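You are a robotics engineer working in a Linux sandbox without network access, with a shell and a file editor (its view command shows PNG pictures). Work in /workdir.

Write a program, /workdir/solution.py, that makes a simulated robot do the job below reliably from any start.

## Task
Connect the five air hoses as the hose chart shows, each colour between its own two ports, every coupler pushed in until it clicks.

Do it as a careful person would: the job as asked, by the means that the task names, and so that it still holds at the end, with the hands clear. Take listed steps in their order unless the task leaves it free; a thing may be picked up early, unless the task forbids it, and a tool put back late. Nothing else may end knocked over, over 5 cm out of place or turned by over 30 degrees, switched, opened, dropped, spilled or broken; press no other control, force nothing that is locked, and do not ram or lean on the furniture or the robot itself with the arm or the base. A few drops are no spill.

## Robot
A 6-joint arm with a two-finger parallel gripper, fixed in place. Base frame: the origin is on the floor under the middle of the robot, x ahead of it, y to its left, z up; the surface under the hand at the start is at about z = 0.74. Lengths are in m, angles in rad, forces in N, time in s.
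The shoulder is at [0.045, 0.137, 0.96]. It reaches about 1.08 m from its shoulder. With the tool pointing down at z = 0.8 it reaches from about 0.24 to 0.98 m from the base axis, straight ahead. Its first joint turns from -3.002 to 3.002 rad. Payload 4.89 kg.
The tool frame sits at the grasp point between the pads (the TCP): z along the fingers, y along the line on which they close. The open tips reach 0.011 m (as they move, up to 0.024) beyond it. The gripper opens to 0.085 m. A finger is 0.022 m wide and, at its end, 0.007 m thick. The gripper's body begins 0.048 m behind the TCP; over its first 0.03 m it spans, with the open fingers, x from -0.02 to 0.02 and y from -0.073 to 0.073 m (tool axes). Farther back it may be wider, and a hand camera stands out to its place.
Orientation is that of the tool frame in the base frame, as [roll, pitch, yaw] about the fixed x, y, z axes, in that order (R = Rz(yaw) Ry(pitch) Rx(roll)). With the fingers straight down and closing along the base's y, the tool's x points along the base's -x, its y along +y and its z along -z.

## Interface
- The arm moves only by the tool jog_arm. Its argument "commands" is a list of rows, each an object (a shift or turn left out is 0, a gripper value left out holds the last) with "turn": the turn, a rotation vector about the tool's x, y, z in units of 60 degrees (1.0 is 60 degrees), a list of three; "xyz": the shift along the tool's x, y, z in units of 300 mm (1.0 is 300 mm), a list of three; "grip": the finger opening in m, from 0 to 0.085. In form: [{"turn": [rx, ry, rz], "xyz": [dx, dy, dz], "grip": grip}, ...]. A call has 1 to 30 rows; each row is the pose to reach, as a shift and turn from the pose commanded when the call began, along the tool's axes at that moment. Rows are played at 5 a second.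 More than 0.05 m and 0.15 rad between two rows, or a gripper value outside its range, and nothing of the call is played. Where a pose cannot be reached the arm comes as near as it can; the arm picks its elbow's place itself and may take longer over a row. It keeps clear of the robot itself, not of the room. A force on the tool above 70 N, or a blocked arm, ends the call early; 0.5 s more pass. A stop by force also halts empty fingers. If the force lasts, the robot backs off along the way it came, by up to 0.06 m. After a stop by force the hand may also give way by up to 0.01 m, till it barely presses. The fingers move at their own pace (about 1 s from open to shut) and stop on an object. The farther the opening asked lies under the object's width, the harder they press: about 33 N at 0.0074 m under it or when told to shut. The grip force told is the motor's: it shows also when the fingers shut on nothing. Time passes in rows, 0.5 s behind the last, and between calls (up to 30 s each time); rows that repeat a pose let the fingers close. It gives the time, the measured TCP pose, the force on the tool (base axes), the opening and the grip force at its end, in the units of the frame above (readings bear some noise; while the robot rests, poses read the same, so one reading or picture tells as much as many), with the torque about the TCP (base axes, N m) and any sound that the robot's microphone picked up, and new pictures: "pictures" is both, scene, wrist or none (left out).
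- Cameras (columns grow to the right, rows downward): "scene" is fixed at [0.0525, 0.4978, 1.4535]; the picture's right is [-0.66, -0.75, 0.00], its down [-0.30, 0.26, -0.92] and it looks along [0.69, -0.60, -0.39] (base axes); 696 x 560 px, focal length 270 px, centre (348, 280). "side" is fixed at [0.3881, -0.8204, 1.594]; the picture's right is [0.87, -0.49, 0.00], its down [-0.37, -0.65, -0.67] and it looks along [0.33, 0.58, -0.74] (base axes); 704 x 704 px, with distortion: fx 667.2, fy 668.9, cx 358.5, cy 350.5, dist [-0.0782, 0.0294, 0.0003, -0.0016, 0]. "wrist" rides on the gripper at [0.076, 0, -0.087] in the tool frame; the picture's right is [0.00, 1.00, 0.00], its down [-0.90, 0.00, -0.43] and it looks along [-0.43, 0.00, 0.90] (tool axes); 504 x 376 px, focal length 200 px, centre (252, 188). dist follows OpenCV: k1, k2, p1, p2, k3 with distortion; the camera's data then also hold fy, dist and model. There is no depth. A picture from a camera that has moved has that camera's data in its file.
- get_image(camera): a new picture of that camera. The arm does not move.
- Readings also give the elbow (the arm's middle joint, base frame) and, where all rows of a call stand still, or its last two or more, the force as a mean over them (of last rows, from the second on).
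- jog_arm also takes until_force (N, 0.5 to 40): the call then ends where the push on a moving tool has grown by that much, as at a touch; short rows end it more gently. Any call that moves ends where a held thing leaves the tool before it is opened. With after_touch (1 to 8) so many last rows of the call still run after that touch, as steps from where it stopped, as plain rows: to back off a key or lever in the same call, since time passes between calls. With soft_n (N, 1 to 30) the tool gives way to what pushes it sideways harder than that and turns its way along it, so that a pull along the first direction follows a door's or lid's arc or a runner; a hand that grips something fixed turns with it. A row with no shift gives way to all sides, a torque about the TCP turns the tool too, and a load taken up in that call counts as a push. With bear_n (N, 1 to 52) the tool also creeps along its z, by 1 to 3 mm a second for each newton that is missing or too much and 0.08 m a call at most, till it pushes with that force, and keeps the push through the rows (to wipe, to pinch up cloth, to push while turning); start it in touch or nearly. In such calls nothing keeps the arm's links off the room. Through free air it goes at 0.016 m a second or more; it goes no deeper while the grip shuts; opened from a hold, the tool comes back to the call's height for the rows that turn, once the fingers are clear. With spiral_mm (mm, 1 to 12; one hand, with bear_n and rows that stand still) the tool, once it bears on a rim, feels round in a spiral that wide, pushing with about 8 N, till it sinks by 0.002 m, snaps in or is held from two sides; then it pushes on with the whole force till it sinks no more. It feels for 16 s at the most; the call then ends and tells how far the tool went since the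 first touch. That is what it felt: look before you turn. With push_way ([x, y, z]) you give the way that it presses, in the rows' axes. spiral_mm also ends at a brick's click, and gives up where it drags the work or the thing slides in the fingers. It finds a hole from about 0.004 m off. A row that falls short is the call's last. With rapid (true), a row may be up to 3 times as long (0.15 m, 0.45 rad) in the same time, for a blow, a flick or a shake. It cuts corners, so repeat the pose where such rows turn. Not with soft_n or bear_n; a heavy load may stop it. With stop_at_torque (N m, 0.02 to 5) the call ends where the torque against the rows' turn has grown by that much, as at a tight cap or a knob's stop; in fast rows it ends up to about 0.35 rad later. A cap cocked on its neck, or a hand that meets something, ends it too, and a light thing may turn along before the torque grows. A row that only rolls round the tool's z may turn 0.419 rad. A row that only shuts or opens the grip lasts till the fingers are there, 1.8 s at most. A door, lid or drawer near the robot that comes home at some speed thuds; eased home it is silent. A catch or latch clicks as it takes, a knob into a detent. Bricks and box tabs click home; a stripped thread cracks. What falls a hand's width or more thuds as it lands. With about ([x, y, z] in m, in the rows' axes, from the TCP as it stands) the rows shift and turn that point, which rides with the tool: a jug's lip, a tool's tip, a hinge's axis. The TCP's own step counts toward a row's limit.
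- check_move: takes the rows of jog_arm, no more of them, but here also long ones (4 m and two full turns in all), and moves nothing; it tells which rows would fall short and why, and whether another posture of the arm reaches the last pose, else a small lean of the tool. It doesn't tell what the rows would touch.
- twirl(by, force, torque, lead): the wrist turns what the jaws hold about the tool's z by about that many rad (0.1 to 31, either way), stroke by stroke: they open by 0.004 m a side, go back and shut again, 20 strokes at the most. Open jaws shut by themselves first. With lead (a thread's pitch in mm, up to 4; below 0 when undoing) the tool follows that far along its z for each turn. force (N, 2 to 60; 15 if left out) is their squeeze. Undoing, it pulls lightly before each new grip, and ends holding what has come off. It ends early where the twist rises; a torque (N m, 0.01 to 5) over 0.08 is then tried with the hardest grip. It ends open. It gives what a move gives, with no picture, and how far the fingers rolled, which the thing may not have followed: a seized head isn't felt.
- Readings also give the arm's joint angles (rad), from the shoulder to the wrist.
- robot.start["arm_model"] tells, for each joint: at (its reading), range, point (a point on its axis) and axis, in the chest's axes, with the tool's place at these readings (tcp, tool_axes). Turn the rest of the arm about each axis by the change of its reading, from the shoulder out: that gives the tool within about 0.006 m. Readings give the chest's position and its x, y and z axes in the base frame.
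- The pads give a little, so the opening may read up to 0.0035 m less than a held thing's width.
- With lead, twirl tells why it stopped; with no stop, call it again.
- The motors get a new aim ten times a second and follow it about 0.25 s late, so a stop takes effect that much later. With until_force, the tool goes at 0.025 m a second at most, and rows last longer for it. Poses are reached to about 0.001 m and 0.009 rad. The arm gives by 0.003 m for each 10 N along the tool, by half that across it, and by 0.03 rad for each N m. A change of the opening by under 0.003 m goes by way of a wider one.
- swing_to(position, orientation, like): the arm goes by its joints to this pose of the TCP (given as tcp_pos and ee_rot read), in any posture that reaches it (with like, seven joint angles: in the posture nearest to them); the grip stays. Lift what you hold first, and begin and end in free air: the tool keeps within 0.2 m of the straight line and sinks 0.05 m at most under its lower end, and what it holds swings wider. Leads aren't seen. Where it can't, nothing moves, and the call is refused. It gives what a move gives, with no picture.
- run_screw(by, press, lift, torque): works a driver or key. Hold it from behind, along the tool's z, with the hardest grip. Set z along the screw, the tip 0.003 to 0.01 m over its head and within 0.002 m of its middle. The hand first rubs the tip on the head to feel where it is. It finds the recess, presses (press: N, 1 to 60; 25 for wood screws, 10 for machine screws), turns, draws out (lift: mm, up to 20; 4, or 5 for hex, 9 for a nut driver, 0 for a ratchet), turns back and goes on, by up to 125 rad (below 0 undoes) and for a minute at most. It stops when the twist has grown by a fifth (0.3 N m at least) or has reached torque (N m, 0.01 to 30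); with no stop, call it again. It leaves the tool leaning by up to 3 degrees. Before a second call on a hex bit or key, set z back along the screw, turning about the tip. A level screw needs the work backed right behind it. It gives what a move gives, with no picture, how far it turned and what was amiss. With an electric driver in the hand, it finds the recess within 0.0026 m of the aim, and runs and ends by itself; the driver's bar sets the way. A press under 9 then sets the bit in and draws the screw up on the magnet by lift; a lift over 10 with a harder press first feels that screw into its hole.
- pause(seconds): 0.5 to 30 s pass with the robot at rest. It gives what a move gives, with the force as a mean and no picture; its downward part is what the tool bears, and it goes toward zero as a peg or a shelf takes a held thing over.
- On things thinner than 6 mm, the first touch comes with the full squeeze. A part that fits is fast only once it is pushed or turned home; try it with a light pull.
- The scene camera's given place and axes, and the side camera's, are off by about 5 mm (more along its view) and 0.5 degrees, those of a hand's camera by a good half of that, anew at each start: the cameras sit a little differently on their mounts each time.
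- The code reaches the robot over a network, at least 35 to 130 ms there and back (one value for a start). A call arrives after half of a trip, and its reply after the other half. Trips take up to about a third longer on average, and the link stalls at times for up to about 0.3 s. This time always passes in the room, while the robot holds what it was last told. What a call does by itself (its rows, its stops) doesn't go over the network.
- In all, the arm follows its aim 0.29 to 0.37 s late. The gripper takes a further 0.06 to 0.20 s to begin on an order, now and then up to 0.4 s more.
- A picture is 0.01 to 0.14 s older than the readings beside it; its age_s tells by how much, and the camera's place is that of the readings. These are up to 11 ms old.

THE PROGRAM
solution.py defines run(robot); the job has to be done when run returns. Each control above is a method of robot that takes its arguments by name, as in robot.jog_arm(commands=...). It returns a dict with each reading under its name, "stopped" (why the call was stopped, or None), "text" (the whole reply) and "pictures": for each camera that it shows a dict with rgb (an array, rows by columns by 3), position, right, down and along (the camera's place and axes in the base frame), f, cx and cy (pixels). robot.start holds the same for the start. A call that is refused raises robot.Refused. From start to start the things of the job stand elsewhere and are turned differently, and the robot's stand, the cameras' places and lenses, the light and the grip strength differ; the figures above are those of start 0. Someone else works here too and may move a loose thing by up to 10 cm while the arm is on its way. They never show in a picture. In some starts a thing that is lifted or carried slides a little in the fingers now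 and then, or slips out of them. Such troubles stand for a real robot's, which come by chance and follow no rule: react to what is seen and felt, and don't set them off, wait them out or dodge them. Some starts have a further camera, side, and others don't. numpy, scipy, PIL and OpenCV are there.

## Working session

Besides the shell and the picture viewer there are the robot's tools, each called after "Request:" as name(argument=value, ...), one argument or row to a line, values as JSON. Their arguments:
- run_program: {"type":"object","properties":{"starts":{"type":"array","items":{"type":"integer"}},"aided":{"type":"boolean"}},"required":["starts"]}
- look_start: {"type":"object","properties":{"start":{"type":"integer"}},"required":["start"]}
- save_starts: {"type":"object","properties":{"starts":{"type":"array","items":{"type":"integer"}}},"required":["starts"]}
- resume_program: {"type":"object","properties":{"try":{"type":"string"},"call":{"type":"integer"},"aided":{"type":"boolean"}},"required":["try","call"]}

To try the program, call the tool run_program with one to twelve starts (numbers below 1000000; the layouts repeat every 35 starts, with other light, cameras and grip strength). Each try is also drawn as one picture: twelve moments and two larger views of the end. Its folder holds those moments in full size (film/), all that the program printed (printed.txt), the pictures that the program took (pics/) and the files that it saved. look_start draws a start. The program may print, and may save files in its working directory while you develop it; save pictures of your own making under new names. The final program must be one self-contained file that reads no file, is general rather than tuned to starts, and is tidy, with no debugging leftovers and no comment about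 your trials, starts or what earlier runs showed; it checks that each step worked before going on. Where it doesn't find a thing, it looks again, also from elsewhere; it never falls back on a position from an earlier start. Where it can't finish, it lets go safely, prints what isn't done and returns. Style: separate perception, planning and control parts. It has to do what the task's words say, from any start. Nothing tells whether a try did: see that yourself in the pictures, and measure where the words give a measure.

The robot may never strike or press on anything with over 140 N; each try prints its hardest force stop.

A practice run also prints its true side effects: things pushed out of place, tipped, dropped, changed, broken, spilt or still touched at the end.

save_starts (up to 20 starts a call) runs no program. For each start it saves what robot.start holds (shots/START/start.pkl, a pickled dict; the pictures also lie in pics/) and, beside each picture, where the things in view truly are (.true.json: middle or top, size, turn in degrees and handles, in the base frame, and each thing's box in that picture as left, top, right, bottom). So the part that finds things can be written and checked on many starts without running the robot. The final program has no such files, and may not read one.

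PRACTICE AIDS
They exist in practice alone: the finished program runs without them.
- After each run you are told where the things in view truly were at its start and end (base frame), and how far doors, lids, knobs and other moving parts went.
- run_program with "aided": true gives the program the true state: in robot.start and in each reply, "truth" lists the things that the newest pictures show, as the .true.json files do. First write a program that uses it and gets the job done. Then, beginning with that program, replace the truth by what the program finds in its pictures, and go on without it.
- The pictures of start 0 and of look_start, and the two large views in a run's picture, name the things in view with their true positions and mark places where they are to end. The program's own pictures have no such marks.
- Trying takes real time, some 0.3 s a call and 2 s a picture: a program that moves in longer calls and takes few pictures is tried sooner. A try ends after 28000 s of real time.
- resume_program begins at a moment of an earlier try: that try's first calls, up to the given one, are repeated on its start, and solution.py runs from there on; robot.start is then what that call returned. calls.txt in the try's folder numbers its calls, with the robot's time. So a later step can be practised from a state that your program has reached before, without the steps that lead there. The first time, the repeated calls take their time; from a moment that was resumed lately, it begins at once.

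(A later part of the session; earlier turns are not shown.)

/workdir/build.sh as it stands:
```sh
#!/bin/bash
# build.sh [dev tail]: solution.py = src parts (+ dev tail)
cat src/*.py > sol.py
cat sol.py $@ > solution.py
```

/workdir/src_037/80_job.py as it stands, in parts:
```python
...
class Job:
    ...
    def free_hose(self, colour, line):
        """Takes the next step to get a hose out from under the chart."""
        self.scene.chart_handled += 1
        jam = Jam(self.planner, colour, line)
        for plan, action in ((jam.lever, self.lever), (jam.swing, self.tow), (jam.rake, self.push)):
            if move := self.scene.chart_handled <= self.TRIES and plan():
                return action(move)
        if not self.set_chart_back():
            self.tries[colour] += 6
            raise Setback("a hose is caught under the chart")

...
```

```bash
cd /workdir && cat src/80_job.py
```

```text
# ======================================================================================
# The job
# ======================================================================================

class Setback(Exception):
    """A step did not work; the job goes on from a new look."""


class Job:
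    """Looks, has the next step planned, carries it out and checks it, until all hoses are connected."""

    TRIES, TOWS, STEPS = 12, 6, 80

    def __init__(self, robot):
        self.arm, self.refused = Arm(robot), robot.Refused
        self.scene = self.planner = self.held = None
        self.hints, self.pressed, self.surveys = {}, set(), 0
        self.tries, self.tows, self.misses = Counter(), Counter(), Counter()

    # ---- Looking ---------------------------------------------------------------------

    def look_from(self, eye, target, heading=0.0):
        """A view from high up, taken before the scene is known."""
        arm = self.arm
        inward = unit((arm.kinematics.shoulder - eye) * [1, 1, 0])
        for pull in sorted(np.arange(-0.2, 0.5, 0.01), key=abs):
            pose = aim_camera(arm.camera_in_tool, eye + pull * inward, target, heading)
            if arm.kinematics.reaches(pose):
                arm.move(pose)
                break
        return arm.look()

    def set_up(self):
        """Finds the rig, calibrates the camera on its ports and reads the chart."""
        for x, y in ((0.6, -0.2), (0.55, 0.0), (0.5, -0.35), (0.7, -0.1), (0.4, -0.1), (0.6, 0.25)):
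            view = self.look_from(np.array([x, y, 1.22]), np.array([x + 0.06, y, NOMINAL_TABLE]))
            self.arm.mount.white = table_colour(view)
            rough = find_rig(view)
            rig = rough and calibrate([self.look_from(rough.to_base(eye), rough.to_base(target), heading)
                                       for eye, target, heading in CALIBRATION_VIEWS], rough, self.arm.mount)
            if rig:
                break
        else:
            raise Setback("the row of valves and cylinders was not found")
        for eye, target in CHART_VIEWS:
            view = self.look_from(rig.to_base(eye), rig.to_base(target))
            chart = find_chart(view, rig.table)
            wiring = chart and read_chart(view, chart)
            if wiring:
                self.scene = Scene(rig, chart, wiring)
                self.planner = Planner(self.arm.kinematics, self.arm.camera_in_tool, self.scene)
                return
        raise Setback("the hose chart could not be read")

    def look(self):
        view = self.arm.look()
        view.mask(self.scene.rig, self.scene.chart)
        return view

    def look_round(self, poses):
        return [self.look() for pose in poses if self.go(pose)]

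    def survey(self):
        """Looks over the whole table; gives the views and the centre lines of the loose hoses."""
        scene, lines = self.scene, {}
        self.surveys += 1
        views = self.look_round(self.planner.survey_views(0.03 * (self.surveys % 3 - 1)))
        for colour, points in lying_hoses(views, scene.rig).items() if len(views) > 1 else ():
            line = None if scene.ends_in(colour) else centre_line(points)
            if line is not None:
                lines[colour] = line
                scene.note_line(colour, line, points)
        return views, lines

    def check_chart(self):
        """Makes sure where the chart stands before the hand works near it."""
        scene = self.scene
        for eye, target in CHART_VIEWS:
            if self.go(self.planner.view_pose(scene.rig.to_base(eye), scene.rig.to_base(target))):
                chart = find_chart(self.arm.look(), scene.rig.table)
                if chart:
                    scene.chart = chart
                    return

    def note_cloud(self, views, colour, middle, reach):
        """Renews that part of a hose's cloud which lies within reach of the middle."""
        scene = self.scene
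        old, new = scene.clouds[colour], hose_cloud(views, colour, scene.rig, scene.chart, middle, reach)
        scene.clouds[colour] = np.r_[new, old[np.linalg.norm(old - middle, axis=1) >= reach]]
        return new

    def free_couplers(self, views, colour, cloud, allowance=0.0):
        seated = [self.scene.seated_coupler(colour, port) for port in self.scene.ends_in(colour)]
        return [coupler for coupler in find_couplers(views, colour, cloud, allowance)
                if all(apart(coupler, other) > 0.012 for other in seated)]

    def inspect(self, expected):
        """Looks closely at where a coupler is expected; gives the views and the coupler."""
        colour, place = expected.colour, behind_tip(expected, GRIP_AT)
        views = self.look_round(self.planner.views_round(place, 0.2, 4, 0.2 * self.tries[colour]))
        clouds = {other: self.note_cloud(views, other, place, 0.12) for other in filter(self.scene.ends_out, COLOURS)}
        found = self.free_couplers(views, colour, clouds[colour]) + [fit_coupler(views, expected)]
        found = list(filter(is_sure, found + [fit_coupler(views, flipped(coupler)) for coupler in found]))
        if not found:
            raise Setback("the coupler is not where it was expected")
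        best = max(found, key=lambda one: one.score - 2 * apart(one, expected) + 0.008 * one.axis @ expected.axis)
        return views, settle(best, self.scene.rig.table)

    # ---- Moving ----------------------------------------------------------------------

    def go(self, goal, opening=TRAVEL_OPENING):
        """Takes the empty hand to a pose; False if there is none, no way, or the arm was stopped."""
        start, planner = self.arm.pose, self.planner
        route = goal and (planner.route(start, goal, opening) or planner.detour(start, goal, opening))
        return bool(route) and self.arm.move(*route, grip=opening)

    def carry(self, *goals, step=0.022, **options):
        done = self.arm.move(*goals, step=step, **options)
        if self.arm.opening < 0.009:
            self.held = None
            raise Setback("the coupler slipped out of the fingers")
        if not done:
            raise Setback("the arm was stopped while it carried a coupler")

    def carry_round(self, goal, allowed=None):
        route = self.planner.route(self.arm.pose, goal, HOLD_OPENING, self.held, allowed)
        if route is None:
            raise Setback("there is no way on with the coupler")
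        self.carry(*route)

    def leave_port(self, held, port):
        """Opens the fingers a little and draws them out to the front of the row."""
        arm, self.held = self.arm, None
        arm.set_grip(RELEASE_OPENING)
        arm.move(self.planner.off_port(held, port), self.planner.before_port(held, port), step=0.015)

    def recover(self):
        """Sets down what the hand holds and frees the fingers."""
        arm, rig = self.arm, self.scene.rig
        if self.held and in_base(arm.pose, self.held).tip[2] > rig.table + 0.05:
            u, v, _ = rig.to_rig(in_base(arm.pose, self.held).tip)
            low = upright_pose(self.held, rig.to_base((u, min(v, -FRONT), 0.015)), -across(UP, arm.pose.R[:, 2]))
            arm.move(*self.planner.route(arm.pose, low, HOLD_OPENING, self.held) or [], step=0.022)
        self.held = None
        if arm.opening < 0.02 or arm.pose.p[2] < rig.table + 0.06:
            arm.release()
            ways = [moved(arm.pose, 0.045 * way) for way in (-arm.pose.R[:, 2], across(arm.pose.R[:, 1]))]
            gaps = self.planner.room(ways, RELEASE_OPENING, self.scene.hoses()).solid
            arm.move(ways[np.minimum(gaps, 0.004).argmax()], step=0.015)

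    # ---- Towing ----------------------------------------------------------------------

    def pinch(self, tow):
        """Shuts the fingers on a lying hose or its coupler, from above."""
        arm, colour = self.arm, tow.colour
        self.tows[colour] += colour not in self.scene.caught
        self.scene.tried[colour].append(tow.point)
        if not self.go(moved(tow.pose, 0.05 * UP), pinch_opening(tow.radius)):
            raise Setback("the hose cannot be pinched")
        offset = hose_offset(self.look(), colour, tow.point, unit(np.cross(UP, tow.pose.R[:, 1])), tow.radius)
        if offset is None:
            raise Setback("the hose is not where it was")
        arm.reach(moved(tow.pose, offset + 0.016 * UP))
        arm.shift(-0.0162 * UP, step=0.002, until_force=5)
        if arm.pose.p[2] > tow.pose.p[2] + 0.0065:
            raise Setback("a finger came down on something")
        arm.set_grip(0.0)
        if not -0.004 < arm.opening - 2 * tow.radius < 0.0028:
            raise Setback("the fingers did not shut on the hose alone")

    def tow(self, tow):
        """Draws a lying hose along the planned path; if it keeps catching on something, it is set down there."""
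        arm = self.arm
        self.pinch(tow)
        poses = arm.kinematics.along([arm.pose] + tow.path)
        for _ in range(3):
            if arm.follow(poses, until_force=12) or arm.opening < tow.radius:
                break
            arm.ease()
            poses = poses[np.argmin([np.linalg.norm(pose.p - arm.pose.p) for pose in poses]):]
            poses = arm.kinematics.between(arm.pose, poses[0], 0.02) + poses[1:]
        if arm.stopped:
            arm.shift(min(tow.path[-1].p[2] - arm.pose.p[2], 0) * UP, step=0.01, until_force=5)
        self.let_go()

    def let_go(self):
        self.arm.set_grip(TRAVEL_OPENING)
        self.arm.shift(0.05 * UP, step=0.02)

    def push(self, poses):
        """Pushes something along the table with the shut fingers, and draws them back."""
        self.scene.tried["push"].append(poses[0].p)
        if not self.go(poses[0], PUSH_OPENING):
            raise Setback("there is no way to begin the push")
        self.arm.move(*poses[1:3], step=0.02, until_force=8)
        self.arm.move(*poses[3:] or [moved(self.arm.pose, -0.05 * self.arm.pose.R[:, 2])], step=0.02)

    def lever(self, tow):
        """Levers a hose along the chart's fold; the last two poses are reached even if the stroke is cut short."""
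        self.pinch(tow)
        self.arm.move(*tow.path[:-2], step=0.02, until_force=18)
        self.arm.move(*tow.path[-2:], step=0.02)
        self.let_go()

    def free_hose(self, colour, line):
        """Takes the next step to get a hose out from under the chart."""
        self.scene.chart_handled += 1
        jam = Jam(self.planner, colour, line)
        means = (jam.lever, self.lever), (jam.swing, self.tow), (jam.rake, self.push), (jam.nudge, self.push)
        for plan, action in means:
            if move := self.scene.chart_handled <= self.TRIES and plan():
                return action(move)
        if not self.set_chart_back():
            self.tries[colour] += 6
            raise Setback("a hose is caught under the chart")

    def set_chart_back(self):
        """Gives the chart a push toward its place if the robot has moved it; False if there is nothing to do."""
        push = self.scene.chart_handled and self.tows["chart"] < self.TRIES and self.planner.chart_push()
        if push:
            self.tows["chart"] += 1
            self.push(push)
        return bool(push)

    # ---- One end of a hose -----------------------------------------------------------

    def pick(self, views, coupler):
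        """Grips the coupler and lifts it a little."""
        arm = self.arm
        grasp = next((grasp for grasp in self.planner.grasps(coupler)[:4]
                      if self.go(moved(grasp.pose, 0.04 * grasp.way_in), grasp.opening)), None)
        if grasp is None:
            raise Setback("there is no way to the coupler")
        view = self.look()
        seen = settle(fit_coupler(views + [view], coupler), self.scene.rig.table)
        if not is_sure(seen._replace(score=match(view, seen)), 0.05) or apart(seen, coupler) > 0.004:
            raise Setback("the coupler is not where it was")
        pose = moved(grasp.pose, behind_tip(seen, GRIP_AT) - behind_tip(coupler, GRIP_AT))
        arm.reach(moved(pose, 0.016 * grasp.way_in))
        arm.shift(-0.016 * grasp.way_in, step=0.004, until_force=6)
        if (arm.pose.p - pose.p) @ grasp.way_in > 0.003:
            raise Setback("a finger came down on something")
        if not self.shut_on_coupler():
            raise Setback("the fingers did not shut on the coupler")
        self.held = between_pads(in_tool(arm.pose, seen))
        self.carry(moved(arm.pose, 0.03 * grasp.way_in))

    def shut_on_coupler(self):
        self.arm.set_grip(0.0)
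        return 0.012 < self.arm.opening < 0.0178

    def lay_down(self, lay):
        """Lifts the hose till it hangs, and lets its other end down on the spot."""
        rising, falling = self.planner.laying(self.held, lay, self.arm.pose)
        if not rising:
            raise Setback("the hose cannot be lifted clear")
        self.carry_round(rising[0])
        self.carry(*rising[1:])
        self.arm.rest(1.0)
        self.carry(*falling)

    def check_hold(self, port, limit):
        """Notes a slide in the fingers by more than the limit; False if the coupler cannot be plugged any more."""
        seen = fit_held(self.look(), self.held)
        slid = np.linalg.norm(seen.tip - self.held.tip) > limit or seen.axis @ self.held.axis < np.cos(40 * limit)
        if slid and is_sure(seen):
            if not self.planner.can_plug(between_pads(seen), port):
                return False
            self.held = between_pads(seen)
        return True

    def plug(self, port):
        """Brings the coupler in from the front, pushes it in till it clicks and tries it with a light pull."""
        arm, above = self.arm, self.planner.above_port
        for limit in (0.005, 0.005, 0.001, 0.001):
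            self.carry(above(self.held, port, 0.014), step=0.012, until_force=15)
            if not self.check_hold(port, limit):
                break
            arm.reach(above(self.held, port, 0.0015))
            clicks = arm.clicks
            arm.feel_in()
            offset = in_base(arm.pose, self.held).tip - self.scene.rig.ports[port]
            if arm.clicks == clicks and offset[2] < -0.004 and np.linalg.norm(offset[:2]) < 0.004:
                self.push_from_higher_up()
            if arm.clicks > clicks and arm.is_held_down():
                self.scene.seated.add(port)
                return self.leave_port(self.held, port)
            arm.ease()
            arm.shift(0.014 * UP, step=0.003, until_force=25)
        self.carry(above(self.held, port, 0.025), self.planner.before_port(self.held, port), until_force=15)
        raise Setback("the coupler did not click in")

    def push_from_higher_up(self):
        """For a coupler that is stuck in its port: lets it right itself, takes a higher grip and pushes."""
        arm = self.arm
        arm.ease()
        arm.set_grip(0.017)
        if self.held.tip @ self.held.axis < 0.036:
            arm.shift(0.002 * UP)
            self.held = self.held._replace(tip=self.held.tip + 0.002 * self.held.axis)
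        arm.set_grip(0.0)
        arm.press()

    def plug_first_end(self, lay):
        colour, scene = self.held.colour, self.scene
        scene.tried[colour].append(lay.spot)
        self.lay_down(lay)
        scene.clouds[colour] = scene.half_arch(lay.port, lay.spot)
        self.plug(lay.port)
        way = unit(across(UP, lay.spot - scene.nut(lay.port)) - 0.5 * UP)
        self.hints[colour], self.misses[colour] = Coupler(colour, lay.landing, way, 1.0), 0

    def grip_in_port(self, colour, port, lift):
        """Grips a coupler that stands in its port; False if there is none."""
        held = usual_hold(colour)
        if not self.go(self.planner.before_port(held, port), RELEASE_OPENING):
            raise Setback("there is no way to the port")
        pose = self.planner.above_port(held, port, lift - SEATED_DEPTH)
        self.arm.move(self.planner.off_port(held, port), pose, step=0.006, until_force=6)
        self.held = held if self.shut_on_coupler() else None
        if self.arm.opening < 0.009:
            self.scene.seated.discard(port)
        if self.held is None:
            self.leave_port(held, port)
        return self.held is not None

    # ---- The hoses -------------------------------------------------------------------

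    def begin_hose(self, colour, views, line):
        """Plugs in the handier end of a loose hose, or first draws an end out into the open."""
        scene, options = self.scene, []
        for way in (line, line[::-1]):
            guess = end_coupler(colour, way, scene.rig.table)
            fit = fit_coupler(views, guess)
            coupler = settle(fit, scene.rig.table) if is_sure(fit) and apart(fit, guess) < 0.01 else guess
            doubt = (5 * (bool(scene.seated) and scene.is_far_in(coupler.tip))
                     + 0.7 * (not begins_with_coupler(way, scene.clouds[colour]))
                     + 0.45 * scene.times_tried(colour, coupler.tip))
            options += [(grasp.cost + doubt, self.planner.lay(coupler).cost, coupler)
                        for grasp in self.planner.grasps(coupler)[:1]]
        grasp_cost, _, coupler = min(options, key=lambda option: option[0] + option[1], default=(np.inf, 0, None))
        plan = self.planner.loosen if scene.is_far_in(line) else self.planner.spread
        tow = grasp_cost > 1.0 and self.tows[colour] < self.TOWS and plan(colour, line)
        if tow:
            return self.tow(tow)
        self.tries[colour] += 1
        if coupler is None:
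            raise Setback("no coupler can be gripped")
        scene.tried[colour].append(coupler.tip)
        views, coupler = self.inspect(coupler)
        lay = self.planner.lay(coupler)
        self.pick(views, coupler)
        return self.plug_first_end(lay)

    def finish_hose(self, colour):
        """Plugs in the second end; if that lies out of reach, the hose is laid anew."""
        scene = self.scene
        self.tries[colour] += 1
        (first,), (second,) = scene.ends_in(colour), scene.ends_out(colour)
        expected = self.misses[colour] < 2 and (self.hints.pop(colour, None) or self.find_second_end(colour))
        self.misses[colour] = (self.misses[colour] + 1) % 3
        if expected:
            self.pick(*self.inspect(expected))
            leash = self.planner.on_leash(self.held, self.arm.pose)
            self.carry_round(self.planner.before_port(self.held, second), leash)
            self.plug(second)
        elif self.grip_in_port(colour, first, 0.0):
            scene.seated.discard(first)
            self.carry(moved(self.arm.pose, 0.03 * UP), step=0.003)
            self.carry(self.planner.before_port(self.held, first))
            trail = np.sign(second - first) * scene.rig.along
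            self.plug_first_end(self.planner.lay(Coupler(colour, scene.nut(first), -trail, 1.0)))

    def find_second_end(self, colour):
        """The free coupler of a begun hose, if it can be gripped in front of the row."""
        (views, _), anchor = self.survey(), self.scene.nut(self.scene.ends_in(colour)[0])
        cloud = self.note_cloud(views, colour, anchor, HOSE_LENGTH[colour] + 0.08)
        for coupler in self.free_couplers(views, colour, cloud, 0.25):
            coupler = coupler if coupler.axis @ (coupler.tip - anchor) > 0 else flipped(coupler)
            if not self.scene.is_behind_row(coupler.tip) and self.planner.grasps(settle(coupler, self.scene.rig.table)):
                return coupler
        return None

    def step(self, colours):
        """Does the next thing for the unfinished hoses.

        Standing hoses bar the way to the back of the row. So of those that lie there, the one for the
        row's far end is connected first of all, after the others have been fetched.
        """
        scene, planner = self.scene, self.planner
        for colour in filter(scene.ends_in, colours):
            return self.finish_hose(colour)
        if self.surveys and not scene.seated:
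            self.check_chart()
        views, lines = self.survey()
        for colour in colours:
            if colour not in lines:
                self.tries[colour] += 4
                raise Setback("a hose is not to be seen")
        caught = [colour for colour in colours if colour in scene.caught]
        if not caught and self.set_chart_back():
            return None
        far_in = [colour for colour in colours
                  if scene.is_far_in(lines[colour]) and self.tows[colour] < self.TOWS and colour not in caught]
        first = max(colours, key=scene.wiring.get)
        if first in far_in and not scene.seated and self.tries[first] + self.tows[first] < 5:
            far_in.remove(first)
            colours = [first]
        for plan, colour in product((planner.fetch, planner.loosen), far_in[::-1]):
            tow = plan(colour, lines[colour])
            if tow:
                return self.tow(tow)
        for colour in caught:
            return self.free_hose(colour, lines[colour])
        return self.begin_hose(colours[0], views, lines[colours[0]])

    def check_seats(self):
        """Looks at every plugged coupler; notes those that are gone, presses home one that stands high, looks again."""
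        scene, views = self.scene, self.look_round(self.planner.port_views())
        for colour, port in [(colour, port) for colour in COLOURS for port in scene.ends_in(colour)]:
            lift = seat_lift(views, scene.seated_coupler(colour, port))
            if lift == np.inf:
                scene.seated.discard(port)
            elif lift > 0.0027 and port not in self.pressed:
                self.pressed.add(port)
                self.attempt(self.press_home, colour, port, lift)
                return self.check_seats()
        return None

    def press_home(self, colour, port, lift):
        if self.grip_in_port(colour, port, lift):
            self.arm.press()
            if self.arm.is_held_down():
                self.leave_port(self.held, port)
            else:
                self.scene.seated.discard(port)
                self.plug(port)

    def attempt(self, action, *arguments):
        try:
            action(*arguments)
        except (Setback, self.refused):
            self.recover()

    def unfinished(self):
        """The hoses still to be done; short ones first, as the longer ones arch over them."""
        return [colour for colour in sorted(COLOURS, key=HOSE_LENGTH.get)
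                if self.scene.ends_out(colour) and self.tries[colour] < self.TRIES]

    def run(self):
        self.set_up()
        for _ in range(self.STEPS):
            if not self.unfinished():
                self.attempt(self.check_seats)
            if not self.unfinished():
                break
            self.attempt(self.step, self.unfinished())
        to_base = self.scene.rig.to_base
        self.go(self.planner.view_pose(to_base((0.3, -0.3, 0.45)), to_base((0.3, 0, 0.05))))

    def report(self):
        """Prints what is not done."""
        if self.scene is None:
            print("Not done: no hose is connected.")
            return
        for colour in COLOURS:
            for port in self.scene.ends_out(colour):
                print(f"Not done: the {colour} hose is not connected to {PORT_NAMES[port]}.")
        if self.scene.chart_handled and self.scene.is_chart_astray():
            print("Not done: the hose chart is not back in its place.")


def run(robot):
    job = Job(robot)
    try:
        job.run()
    except (Setback, robot.Refused) as trouble:
        print(f"Stopped: {trouble}")
        job.arm.release()
    job.report()
```

```bash
cd /workdir && python3 - <<'E'
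p='src/80_job.py'; s=open(p).read()
old="""        means = (jam.lever, self.lever), (jam.swing, self.tow), (jam.rake, self.push), (jam.nudge, self.push)
        for plan, action in means:
"""
new="""        for plan, action in ((jam.lever, self.lever), (jam.swing, self.tow), (jam.rake, self.push)):
"""
assert old in s
open(p,'w').write(s.replace(old,new))
E
./build.sh; diff -r src_034 src; python3 -m pyflakes solution.py 2>&1 | head; awk 'length>120' solution.py | head
cat > lint.py <<'E'
import ast, re, sys
src=open('solution.py').read(); t=ast.parse(src)
defs=set(); 
for n in ast.walk(t):
    if isinstance(n,(ast.FunctionDef,ast.ClassDef)): defs.add(n.name)
for n in t.body:
    if isinstance(n,ast.Assign):
        for tg in n.targets:
            for m in ast.walk(tg):
                if isinstance(m,ast.Name): defs.add(m.id)
    if isinstance(n,(ast.Import,ast.ImportFrom)):
        for a in n.names: defs.add((a.asname or a.name).split('.')[0])
print("used once:", [d for d in defs if len(re.findall(r'\b'+d+r'\b',src))<2])
stored={n.attr for n in ast.walk(t) if isinstance(n,ast.Attribute) and isinstance(n.ctx,ast.Store)}|defs
for n in ast.walk(t):
    if isinstance(n,ast.ClassDef):
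        for b in n.body:
            if isinstance(b,(ast.Assign,ast.AnnAssign)):
                for m in ast.walk(b):
                    if isinstance(m,ast.Name) and isinstance(m.ctx,ast.Store): stored.add(m.id)
own=('self','jam','planner','scene','arm','job','rig','chart','kinematics','mount')
bad=set()
for n in ast.walk(t):
    if isinstance(n,ast.Attribute) and isinstance(n.ctx,ast.Load):
        v=n.value; base=v.id if isinstance(v,ast.Name) else v.attr if isinstance(v,ast.Attribute) else None
        if base in own and n.attr not in stored: bad.add((base,n.attr))
print("unknown attrs:", sorted(bad))
E
python3 lint.py
```

```text
diff -r src_034/10_head.py src/10_head.py
10c10
< from collections import Counter, namedtuple
---
> from collections import Counter, defaultdict, namedtuple
diff -r src_034/53_scene.py src/53_scene.py
7c7
<         self.tried, self.lying_ends, self.caught = {colour: [] for colour in COLOURS}, {}, {}
---
>         self.tried, self.lying_ends, self.caught = defaultdict(list), {}, {}
10,12c10,12
<     def times_tried(self, colour, place):
<         """How often the hose has been gripped or laid down at that place before."""
<         return sum(np.linalg.norm(place - other) < 0.02 for other in self.tried[colour])
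---
>     def times_tried(self, what, place):
>         """How often a hose has been gripped or laid down, or a push begun, at that place before."""
>         return sum(np.linalg.norm(place - other) < 0.02 for other in self.tried[what])
diff -r src_034/55_plan.py src/55_plan.py
10a11,14
> # How far toward its corner the chart is pushed, and what share of the way back. A push near the middle
> # takes the other corner along, so it is kept short.
> CHART_PUSHES = ((0.85, 1), (0.85, 0.7), (0.85, 0.4), (0.6, 0.7), (0.6, 0.4), (0.35, 0.4))
> 
96a101,106
>     def passes_row(self, waypoints, opening):
>         """Whether the hand keeps off the row all the way, on a stroke that is meant to touch other things."""
>         balls = hand_balls(opening)
>         points = np.array([pose.p + balls[:, :3] @ pose.R.T for pose in self.kinematics.along(waypoints, 0.01)])
>         return (self.scene.rig.distance(points) - balls[:, 3]).min() > 0.006
> 
344c354,356
<             if self.kinematics.reaches(poses[-1]) and np.min(self.room(poses[:2], PUSH_OPENING, hoses)) > 0.003:
---
>             if (self.kinematics.reaches(poses[-1]) and self.scene.times_tried("push", poses[0].p) < 2
>                     and np.min(self.room(poses[:2], PUSH_OPENING, hoses)) > 0.003
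>                     and self.passes_row(poses, PUSH_OPENING)):
351c363
<         for side, place, share in product((-1, 1), (0.85, 0.6, 0.35), (1, 0.8, 0.6)):
---
>         for side, (place, share) in product((-1, 1), CHART_PUSHES):
484c496
<         self.fold = self.line[np.argmax((self.x < 0) & (self.y < 0))]
---
>         self.fold = self.place(self.x[(self.x < 0) & (self.y < 0)].max(initial=-0.06), 0, HOSE_RADIUS)
504c516
<             if min(map(self.planner.kinematics.slack, path)) > -0.005:
---
>             if min(map(self.planner.kinematics.slack, path)) > -0.005 and self.planner.passes_row(path, 0.005):
diff -r src_034/80_job.py src/80_job.py
191a192
>         self.scene.tried["push"].append(poses[0].p)
python3.13: No module named pyflakes
used once: []
unknown attrs: []
```

```bash
cd /workdir && sed -n 330,539p src/55_plan.py; cat src/53_scene.py
```

```text
        return self.tow(colour, line, 3 * (along - along.min()), path_of)

    def spread(self, colour, line):
        """A tow that brings one end to open table in front of the row."""
        rig, hoses, tows = self.scene.rig, self.scene.hoses(colour), []
        for way in (line, line[::-1]):
            if self.scene.is_far_in(way[0]):
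                continue
            u, sign = rig.to_rig(way[0])[0], np.sign((way[0] - way[-1]) @ rig.along)
            places = [(np.clip(u + sign * on, -0.2, 0.8), v) for on in (0.04, 0.1) for v in (-0.14, -0.1, -0.18)]
            place = max(places, key=lambda place: min(hoses.query(rig.to_base((*place, 0)))[0], 0.05))
            tows.append(self.lead(colour, way, [(place, (sign, 0))]))
        return min(filter(None, tows), key=by_cost, default=None)

    # ---- Pushing with the finger tips ------------------------------------------------

    def push(self, start, end):
        """The poses that take the lowest edge of the fingers down to start and on to end, or None."""
        pivot, hoses = unit(np.cross(start - self.kinematics.shoulder, UP)), self.scene.hoses()
        for lean, aside, spin in product((0.5, 0.7, 0.9), (0, 0.3, -0.3), (0, 1.4, -1.4, 2.4, -2.4)):
            R = turn(aside * UP) @ turn(lean * pivot) @ turn(spin * UP) @ FINGERS_DOWN
            tips = finger_tips(Pose(np.zeros(3), R), PUSH_OPENING)
            edge = np.r_[finger_reach(PUSH_OPENING) * R[:2, 2], tips[:, 2].min()]
            poses = [Pose(place - edge, R) for place in (start + 0.03 * UP, start, end)]
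            if (self.kinematics.reaches(poses[-1]) and self.scene.times_tried("push", poses[0].p) < 2
                    and np.min(self.room(poses[:2], PUSH_OPENING, hoses)) > 0.003
                    and self.passes_row(poses, PUSH_OPENING)):
                return poses
        return None

    def chart_push(self):
        """The push that does most to set the chart back: on its face, or after that on its side. Or None."""
        chart, home, pushes = self.scene.chart, self.scene.chart_at_first, []
        for side, (place, share) in product((-1, 1), CHART_PUSHES):
            drift = (chart.corner(-side) - home.corner(-side)) @ home.right * home.right
            start = chart.corner(side * place)
            way = share * (home.corner(side * place) + drift - start)
            if way @ chart.back > 0.015:
                start = start + 0.022 * UP
                pushes.append((way @ chart.back, start - 0.02 * chart.back, start + way + 0.007 * chart.back))
        drift = (chart.middle - home.middle) @ chart.right
        if abs(drift) > 0.022:
            out, edge = np.sign(drift) * chart.right, chart.corner(np.sign(drift)) + 0.025 * chart.back + 0.012 * UP
            pushes.append((0, edge + 0.035 * out, edge + (0.009 - abs(drift)) * out))
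        pushes = (self.push(start, end) for _, start, end in sorted(pushes, key=lambda push: -push[0]))
        return next((push + push[:1] for push in pushes if push), None)

    # ---- Bringing a coupler to its port ----------------------------------------------

    def lay_at(self, coupler, port, out):
        """Laying a coupler's hose from a port along the front of the row, so far out.

        Its free end is let down on the spot, and is drawn in to the landing as the held end goes to the port.
        A hose that trails the other way has to swing right round first.
        """
        rig, colour = self.scene.rig, coupler.colour
        other = sum(self.scene.wiring[colour]) - port
        onward = rig.along * np.sign(other - port)
        swings = coupler.axis @ onward > 0.75
        spot = rig.to_base((PORTS[port, 0], -out, 0.003)) + 0.85 * HOSE_LENGTH[colour] * onward
        landing = spot + 0.7 * (out - 0.08) * rig.back + 0.6 * (0.14 - out) * onward
        near = self.scene.hoses(colour).query([spot, spot - 0.025 * onward])[0].min()
        hemmed = self.scene.wall_distance(spot - 0.08 * onward + 0.15 * UP)
        under_arch = self.scene.wall_distance(self.scene.nut(other) + 0.1 * UP) < 0
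        usual = LAY_LINES[int(other < port) + (HOSE_LENGTH[colour] > 0.5)]
        crowding = max(0.035 - near, 0) + max(0.08 - self.scene.coupler_distance(landing - 0.02 * onward, colour), 0)
        cost = (15 * crowding + 3 * abs(out - usual) + 6 * max(0.12 - hemmed, 0)
                + 0.3 * under_arch + 0.45 * swings + 0.25 * self.scene.times_tried(colour, spot))
        return Lay(cost, port, out, spot, landing, swings)

    def lay(self, coupler):
        """The best port and line for a hose's first coupler."""
        choices = product(self.scene.wiring[coupler.colour], LAY_LINES)
        return min((self.lay_at(coupler, port, out) for port, out in choices), key=by_cost)

    def above_port(self, held, port, height):
        """The pose with the held coupler upright so high over the port, the hand where it has most room."""
        rig, hoses = self.scene.rig, self.scene.hoses(held.colour)
        headings = np.radians([0, -10, 10, -20, 20])
        seats = [upright_pose(held, rig.ports[port] - SEATED_DEPTH * UP, turn(UP * heading) @ -rig.back)
                 for heading in headings]
        gaps = self.room(seats, RELEASE_OPENING, hoses).solid
        seat = seats[np.argmax(np.minimum(gaps, 0.003) - 0.004 * np.abs(headings))]
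        return moved(seat, (SEATED_DEPTH + height) * UP)

    def can_plug(self, held, port):
        """Whether a coupler that is held so can be pushed into the port with the arm clear of everything."""
        seat, slant = self.above_port(held, port, -SEATED_DEPTH), np.arctan2(held.axis[0], held.axis[2])
        return 0.35 < slant < 1.2 and self.room([seat], HOLD_OPENING, self.scene.hoses(held.colour)).solid[0] > -0.004

    def off_port(self, held, port):
        """The pose with the open fingers just drawn off a coupler in its port."""
        seat = self.above_port(held, port, -SEATED_DEPTH)
        poses = [moved(seat, lift * UP - 0.035 * across(UP, seat.R[:, 2])) for lift in (0.008, 0.02, 0.032)]
        return next(filter(self.kinematics.reaches, poses), poses[-1])

    def from_best_side(self, held, port, path_of):
        """The path (by the side the hand is on) that leads on to the port with the least out of reach."""
        scene, above, best = self.scene, self.above_port(held, port, 0.014), (np.inf, None)
        away = UP * np.sign(2 * port - sum(scene.wiring[held.colour]))
        for heading in (0, 0.3, 0.6, -0.3, 0.9, -0.6, 1.2, -0.9):
            path = path_of(turn(away * heading) @ -scene.rig.back)
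            misses = sum(not self.kinematics.reaches(pose) for pose in path[:1] + self.kinematics.along(path + [above]))
            best = min(best, (misses, path), key=lambda option: option[0])
            if misses == 0:
                break
        return best[1]

    def before_port(self, held, port):
        """The pose from which the held coupler is brought in under the standing hoses."""
        tip = self.scene.rig.ports[port] + 0.025 * UP - FRONT * self.scene.rig.back
        return self.from_best_side(held, port, lambda side: [upright_pose(held, tip, side)])[0]

    def laying(self, held, lay, start):
        """Waypoints up from start till the hose hangs over its spot, and from there down to before the port.

        From among the hoses behind the row it is peeled back over itself and lifted higher, so that they stay there.
        """
        rig, length = self.scene.rig, HOSE_LENGTH[held.colour]
        last = rig.ports[lay.port] + 0.025 * UP - lay.out * rig.back
        onward = rig.along * np.sign((lay.spot - last) @ rig.along)
        first = lay.spot - 0.115 * onward + (length - 0.055) * UP
        coupler = in_base(start, held)
        u, v, _ = rig.to_rig(coupler.tip)
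        places, spare = [(u, v)], 0.04
        if self.scene.is_behind_row(start.p) and not self.scene.seated:
            places, spare = [(u - 0.25 * coupler.axis @ rig.along, min(v, LANE) - 0.05 * lay.swings)], 0.12
        elif self.scene.is_behind_row(start.p) or u < 0:
            places += [(min(u, ROW_END), v), (min(u, ROW_END), -lay.out)]
        tips = [rig.to_base((*place, length + spare)) for place in places] + [first + (0.05 + spare) * UP]
        tips += [last + (first - last) * [1 - np.sin(angle), 1 - np.sin(angle), np.cos(angle)]
                 for angle in np.linspace(0, np.pi / 2, 7)]
        leans = 0.7 * np.outer(np.r_[np.ones(len(places) + 3), 0.9, 0.7, 0.4, 0.15, 0], onward)
        leans[0] = 0.7 * rig.back if lay.swings else leans[0]
        path = self.from_best_side(held, lay.port, lambda side: [
            upright_pose(held, tip, side, np.cross(UP, lean)) for tip, lean in zip(tips, leans)])
        rising = path[:1] + self.kinematics.along(path[:-7])
        return [list(filter(self.kinematics.reaches, part)) for part in (rising, path[-7:])]

    def on_leash(self, held, start):
        """A test of poses: the held end stays near its hose's seated end, and in front of the row."""
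        scene = self.scene
        anchor = scene.nut(scene.ends_in(held.colour)[0])

        def stretch(pose):
            return np.linalg.norm(behind_tip(in_base(pose, held), NUT_END) - anchor)

        longest = max(0.88 * HOSE_LENGTH[held.colour], stretch(start) + 0.012)
        return lambda pose: stretch(pose) < longest and not scene.is_behind_row(in_base(pose, held).tip)


class Jam:
    """Plans for a hose that is jammed in the fold between the chart's board and its base.

    The chart is so light that it follows any pull. So the end that comes out at its side is brought
    forward and then levered out: the hand tilts, and holds the board's edge back with its body.
    Places are x out from the corner and y back from the fold.
    """

    def __init__(self, planner, colour, line):
        scene, side = planner.scene, planner.scene.caught[colour]
        self.planner, self.colour, self.table = planner, colour, scene.rig.table
        self.out, self.back, self.corner = side * scene.chart.right, scene.chart.back, scene.chart.corner(side)
        self.astray = self.corner - scene.chart_at_first.corner(side)
        self.line = max(line, line[::-1], key=lambda way: way[0] @ self.out)
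        self.x, self.y = np.array([self.out, self.back]) @ (self.line - self.corner).T
        self.fold = self.place(self.x[(self.x < 0) & (self.y < 0)].max(initial=-0.06), 0, HOSE_RADIUS)

    def place(self, x, y, height):
        return np.r_[(self.corner + x * self.out + y * self.back)[:2], self.table + height]

    def lever(self):
        costs = np.where((self.x > 0.013) & (self.x < 0.05) & (self.y < 0.04), 40 * self.x, np.inf)
        return self.planner.tow(self.colour, self.line, costs, self._stroke, -np.inf)

    def _stroke(self, _, pose):
        """Tilts the hand against the board's edge as the tips draw away; then sweeps the hose forward."""
        upright = np.array([self.out, np.cross(self.out, UP), -UP]).T
        stub = (pose.p + finger_reach(0.005) * pose.R[:, 2] - self.corner) @ self.out
        tilts = np.array([0.15, 0.3, 0.45, 0.6, 0.3, 0.1])
        pulls = np.maximum.accumulate(np.maximum(stub, 0.01 + 0.095 * np.sin(tilts)))
        for roll in (0.05, 0.1, 0.15, 0.2) if pose.R[:, 0] @ self.out > 0 and stub < 0.045 else ():
            turns = turn(np.outer(tilts, np.cross(self.out, UP))) @ turn(roll * np.cross(self.back, UP)) @ upright
            tips = [self.place(pull, 0.015 + 0.03 * roll, 0.004 + 0.012 * tilt) for tilt, pull in zip(tilts, pulls)]
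            tips[-1] = self.place(pulls[-1] - 0.015, -0.03, 0.005)
            path = [Pose(tip - finger_reach(0.005) * R[:, 2], R) for tip, R in zip(tips, turns)]
            if min(map(self.planner.kinematics.slack, path)) > -0.005 and self.planner.passes_row(path, 0.005):
                return path
        return None

    def swing(self):
        """For an end that points backward: a tow that swings it forward about the fold. Or None."""
        steep = self.y[np.argmax(self.x < 0.025)] > 0.022
        costs = np.where((self.x > 0.015) & steep, -5 * self.x, np.inf)
        return self.planner.tow(self.colour, self.line, costs, self._arc)

    def _arc(self, index, pose):
        spoke = self.line[index] - self.fold
        angle = (np.arctan2(spoke @ self.back, spoke @ self.out) + 0.3) * np.cross(self.back, self.out)
        return [Pose(self.fold + R @ (pose.p - self.fold) + 0.005 * UP, R @ pose.R)
                for R in turn(np.outer([0, 0.5, 1], angle))]

    def rake(self):
        """For an end that cannot be pinched: a push that sweeps it forward, and the chart with it. Or None."""
        outside = [(x, y) for x, y in zip(self.x[::-1], self.y[::-1]) if 0.025 < x < 0.06]
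        starts = [(x, y + gap) for x, y in outside for gap in (0.025, 0.035)]
        pushes = (self.planner.push(self.place(x, y, 0.0015), self.place(x + 0.01, -0.035, 0.0015)) for x, y in starts)
        return next(filter(None, pushes), None) if self.astray @ self.back > -0.055 else None


class Scene:
    """What is known of the table: the solid things, the hoses and which ports are taken."""

    def __init__(self, rig, chart, wiring):
        self.rig, self.chart, self.chart_at_first, self.wiring = rig, chart, chart, wiring
        self.seated, self.clouds = set(), {colour: np.zeros((0, 3)) for colour in COLOURS}
        self.tried, self.lying_ends, self.caught = defaultdict(list), {}, {}
        self.chart_handled = 0

    def times_tried(self, what, place):
        """How often a hose has been gripped or laid down, or a push begun, at that place before."""
        return sum(np.linalg.norm(place - other) < 0.02 for other in self.tried[what])

    def ends_in(self, colour):
        return [port for port in self.wiring[colour] if port in self.seated]

    def ends_out(self, colour):
        return [port for port in self.wiring[colour] if port not in self.seated]

    def seated_coupler(self, colour, port, lift=0.0):
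        return Coupler(colour, self.rig.ports[port] + (lift - SEATED_DEPTH) * UP, -UP, 1.0)

    def nut(self, port):
        return self.rig.ports[port] + (NUT_END - SEATED_DEPTH) * UP

    def is_behind_row(self, points):
        return np.median(self.rig.to_rig(points)[..., 1]) > -0.02

    def is_far_in(self, points):
        """Whether the points lie behind the row, with none out past its end."""
        return self.is_behind_row(points) and self.rig.to_rig(points)[..., 0].min() > -0.12

    def note_line(self, colour, line, points):
        """A hose that runs in under a corner of the chart counts as caught on that side until it is seen clear."""
        self.clouds[colour], self.lying_ends[colour] = np.r_[points, line], line[[3, -4]]
        gaps, offsets = self.chart.distance(line), line - self.chart.foot
        if gaps.min() > (0.008 if shortfall(colour, line) < 0.035 else 0.02):
            self.caught.pop(colour, None)
        elif gaps.min() < 0.008 and (offsets @ self.chart.back).max() > 0.012 and not self.chart_handled:
            self.caught[colour] = np.sign(offsets[gaps.argmin()] @ self.chart.right)

    def is_chart_astray(self):
        now, home = self.chart, self.chart_at_first
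        return np.linalg.norm(now.middle - home.middle) > 0.05 or abs(now.yaw - home.yaw) > np.radians(30)

    def distance(self, points):
        """The distance to the nearest solid thing."""
        posts = [PORTS[port][:, None] + [[-0.008, 0.008], [-0.008, 0.008], [0, 0.033]] for port in self.seated]
        return np.min([self.rig.distance(points), self.chart.distance(points),
                       box_distance(self.rig.to_rig(points), posts)], axis=0)

    def wall_distance(self, points):
        """The distance to the room that hoses rising from their ports may take up."""
        walls = [PORTS[port][:, None] + [[-0.015, 0.015], [-0.015, 0.015], [0, 0.08]] for port in self.seated]
        for colour in COLOURS:
            if not self.ends_out(colour):
                (first, last), length = PORTS[list(self.wiring[colour]), 0], HOSE_LENGTH[colour]
                rise = np.sqrt(max(2 * (length / np.pi) ** 2 - (last - first) ** 2 / 4, 0))
                sway = 0.015 + 0.7 * max(length - 0.4, 0)
                walls.append(np.array([(first - 0.025, last + 0.025), (-sway, sway + 0.06), (0.06, 0.115 + rise)]))
        return np.minimum(box_distance(self.rig.to_rig(points), walls), 1.0)

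    def coupler_distance(self, point, without):
        """The distance to the nearest coupler of another loose hose."""
        others = [ends for colour, ends in self.lying_ends.items() if colour != without and not self.ends_in(colour)]
        return np.min(np.linalg.norm(np.reshape(others, (-1, 3)) - point, axis=1), initial=1.0)

    def half_arch(self, port, spot):
        """About where a hose runs from its seated end down to a spot on the table."""
        share = np.linspace(0, 1, 80)[:, None]
        rise = 0.07 * np.sin(np.pi * share) * (1 - share / 2)
        return self.nut(port) + (spot - self.nut(port)) * share ** 1.5 + rise * UP

    def hoses(self, without=None):
        """A search tree of the points of all unfinished hoses but one."""
        parts = [self.clouds[colour] for colour in COLOURS if colour != without and self.ends_out(colour)]
        points = np.concatenate([np.full((1, 3), 9.0)] + parts)
        return cKDTree(points[self.rig.distance(points) > 0.008])
```

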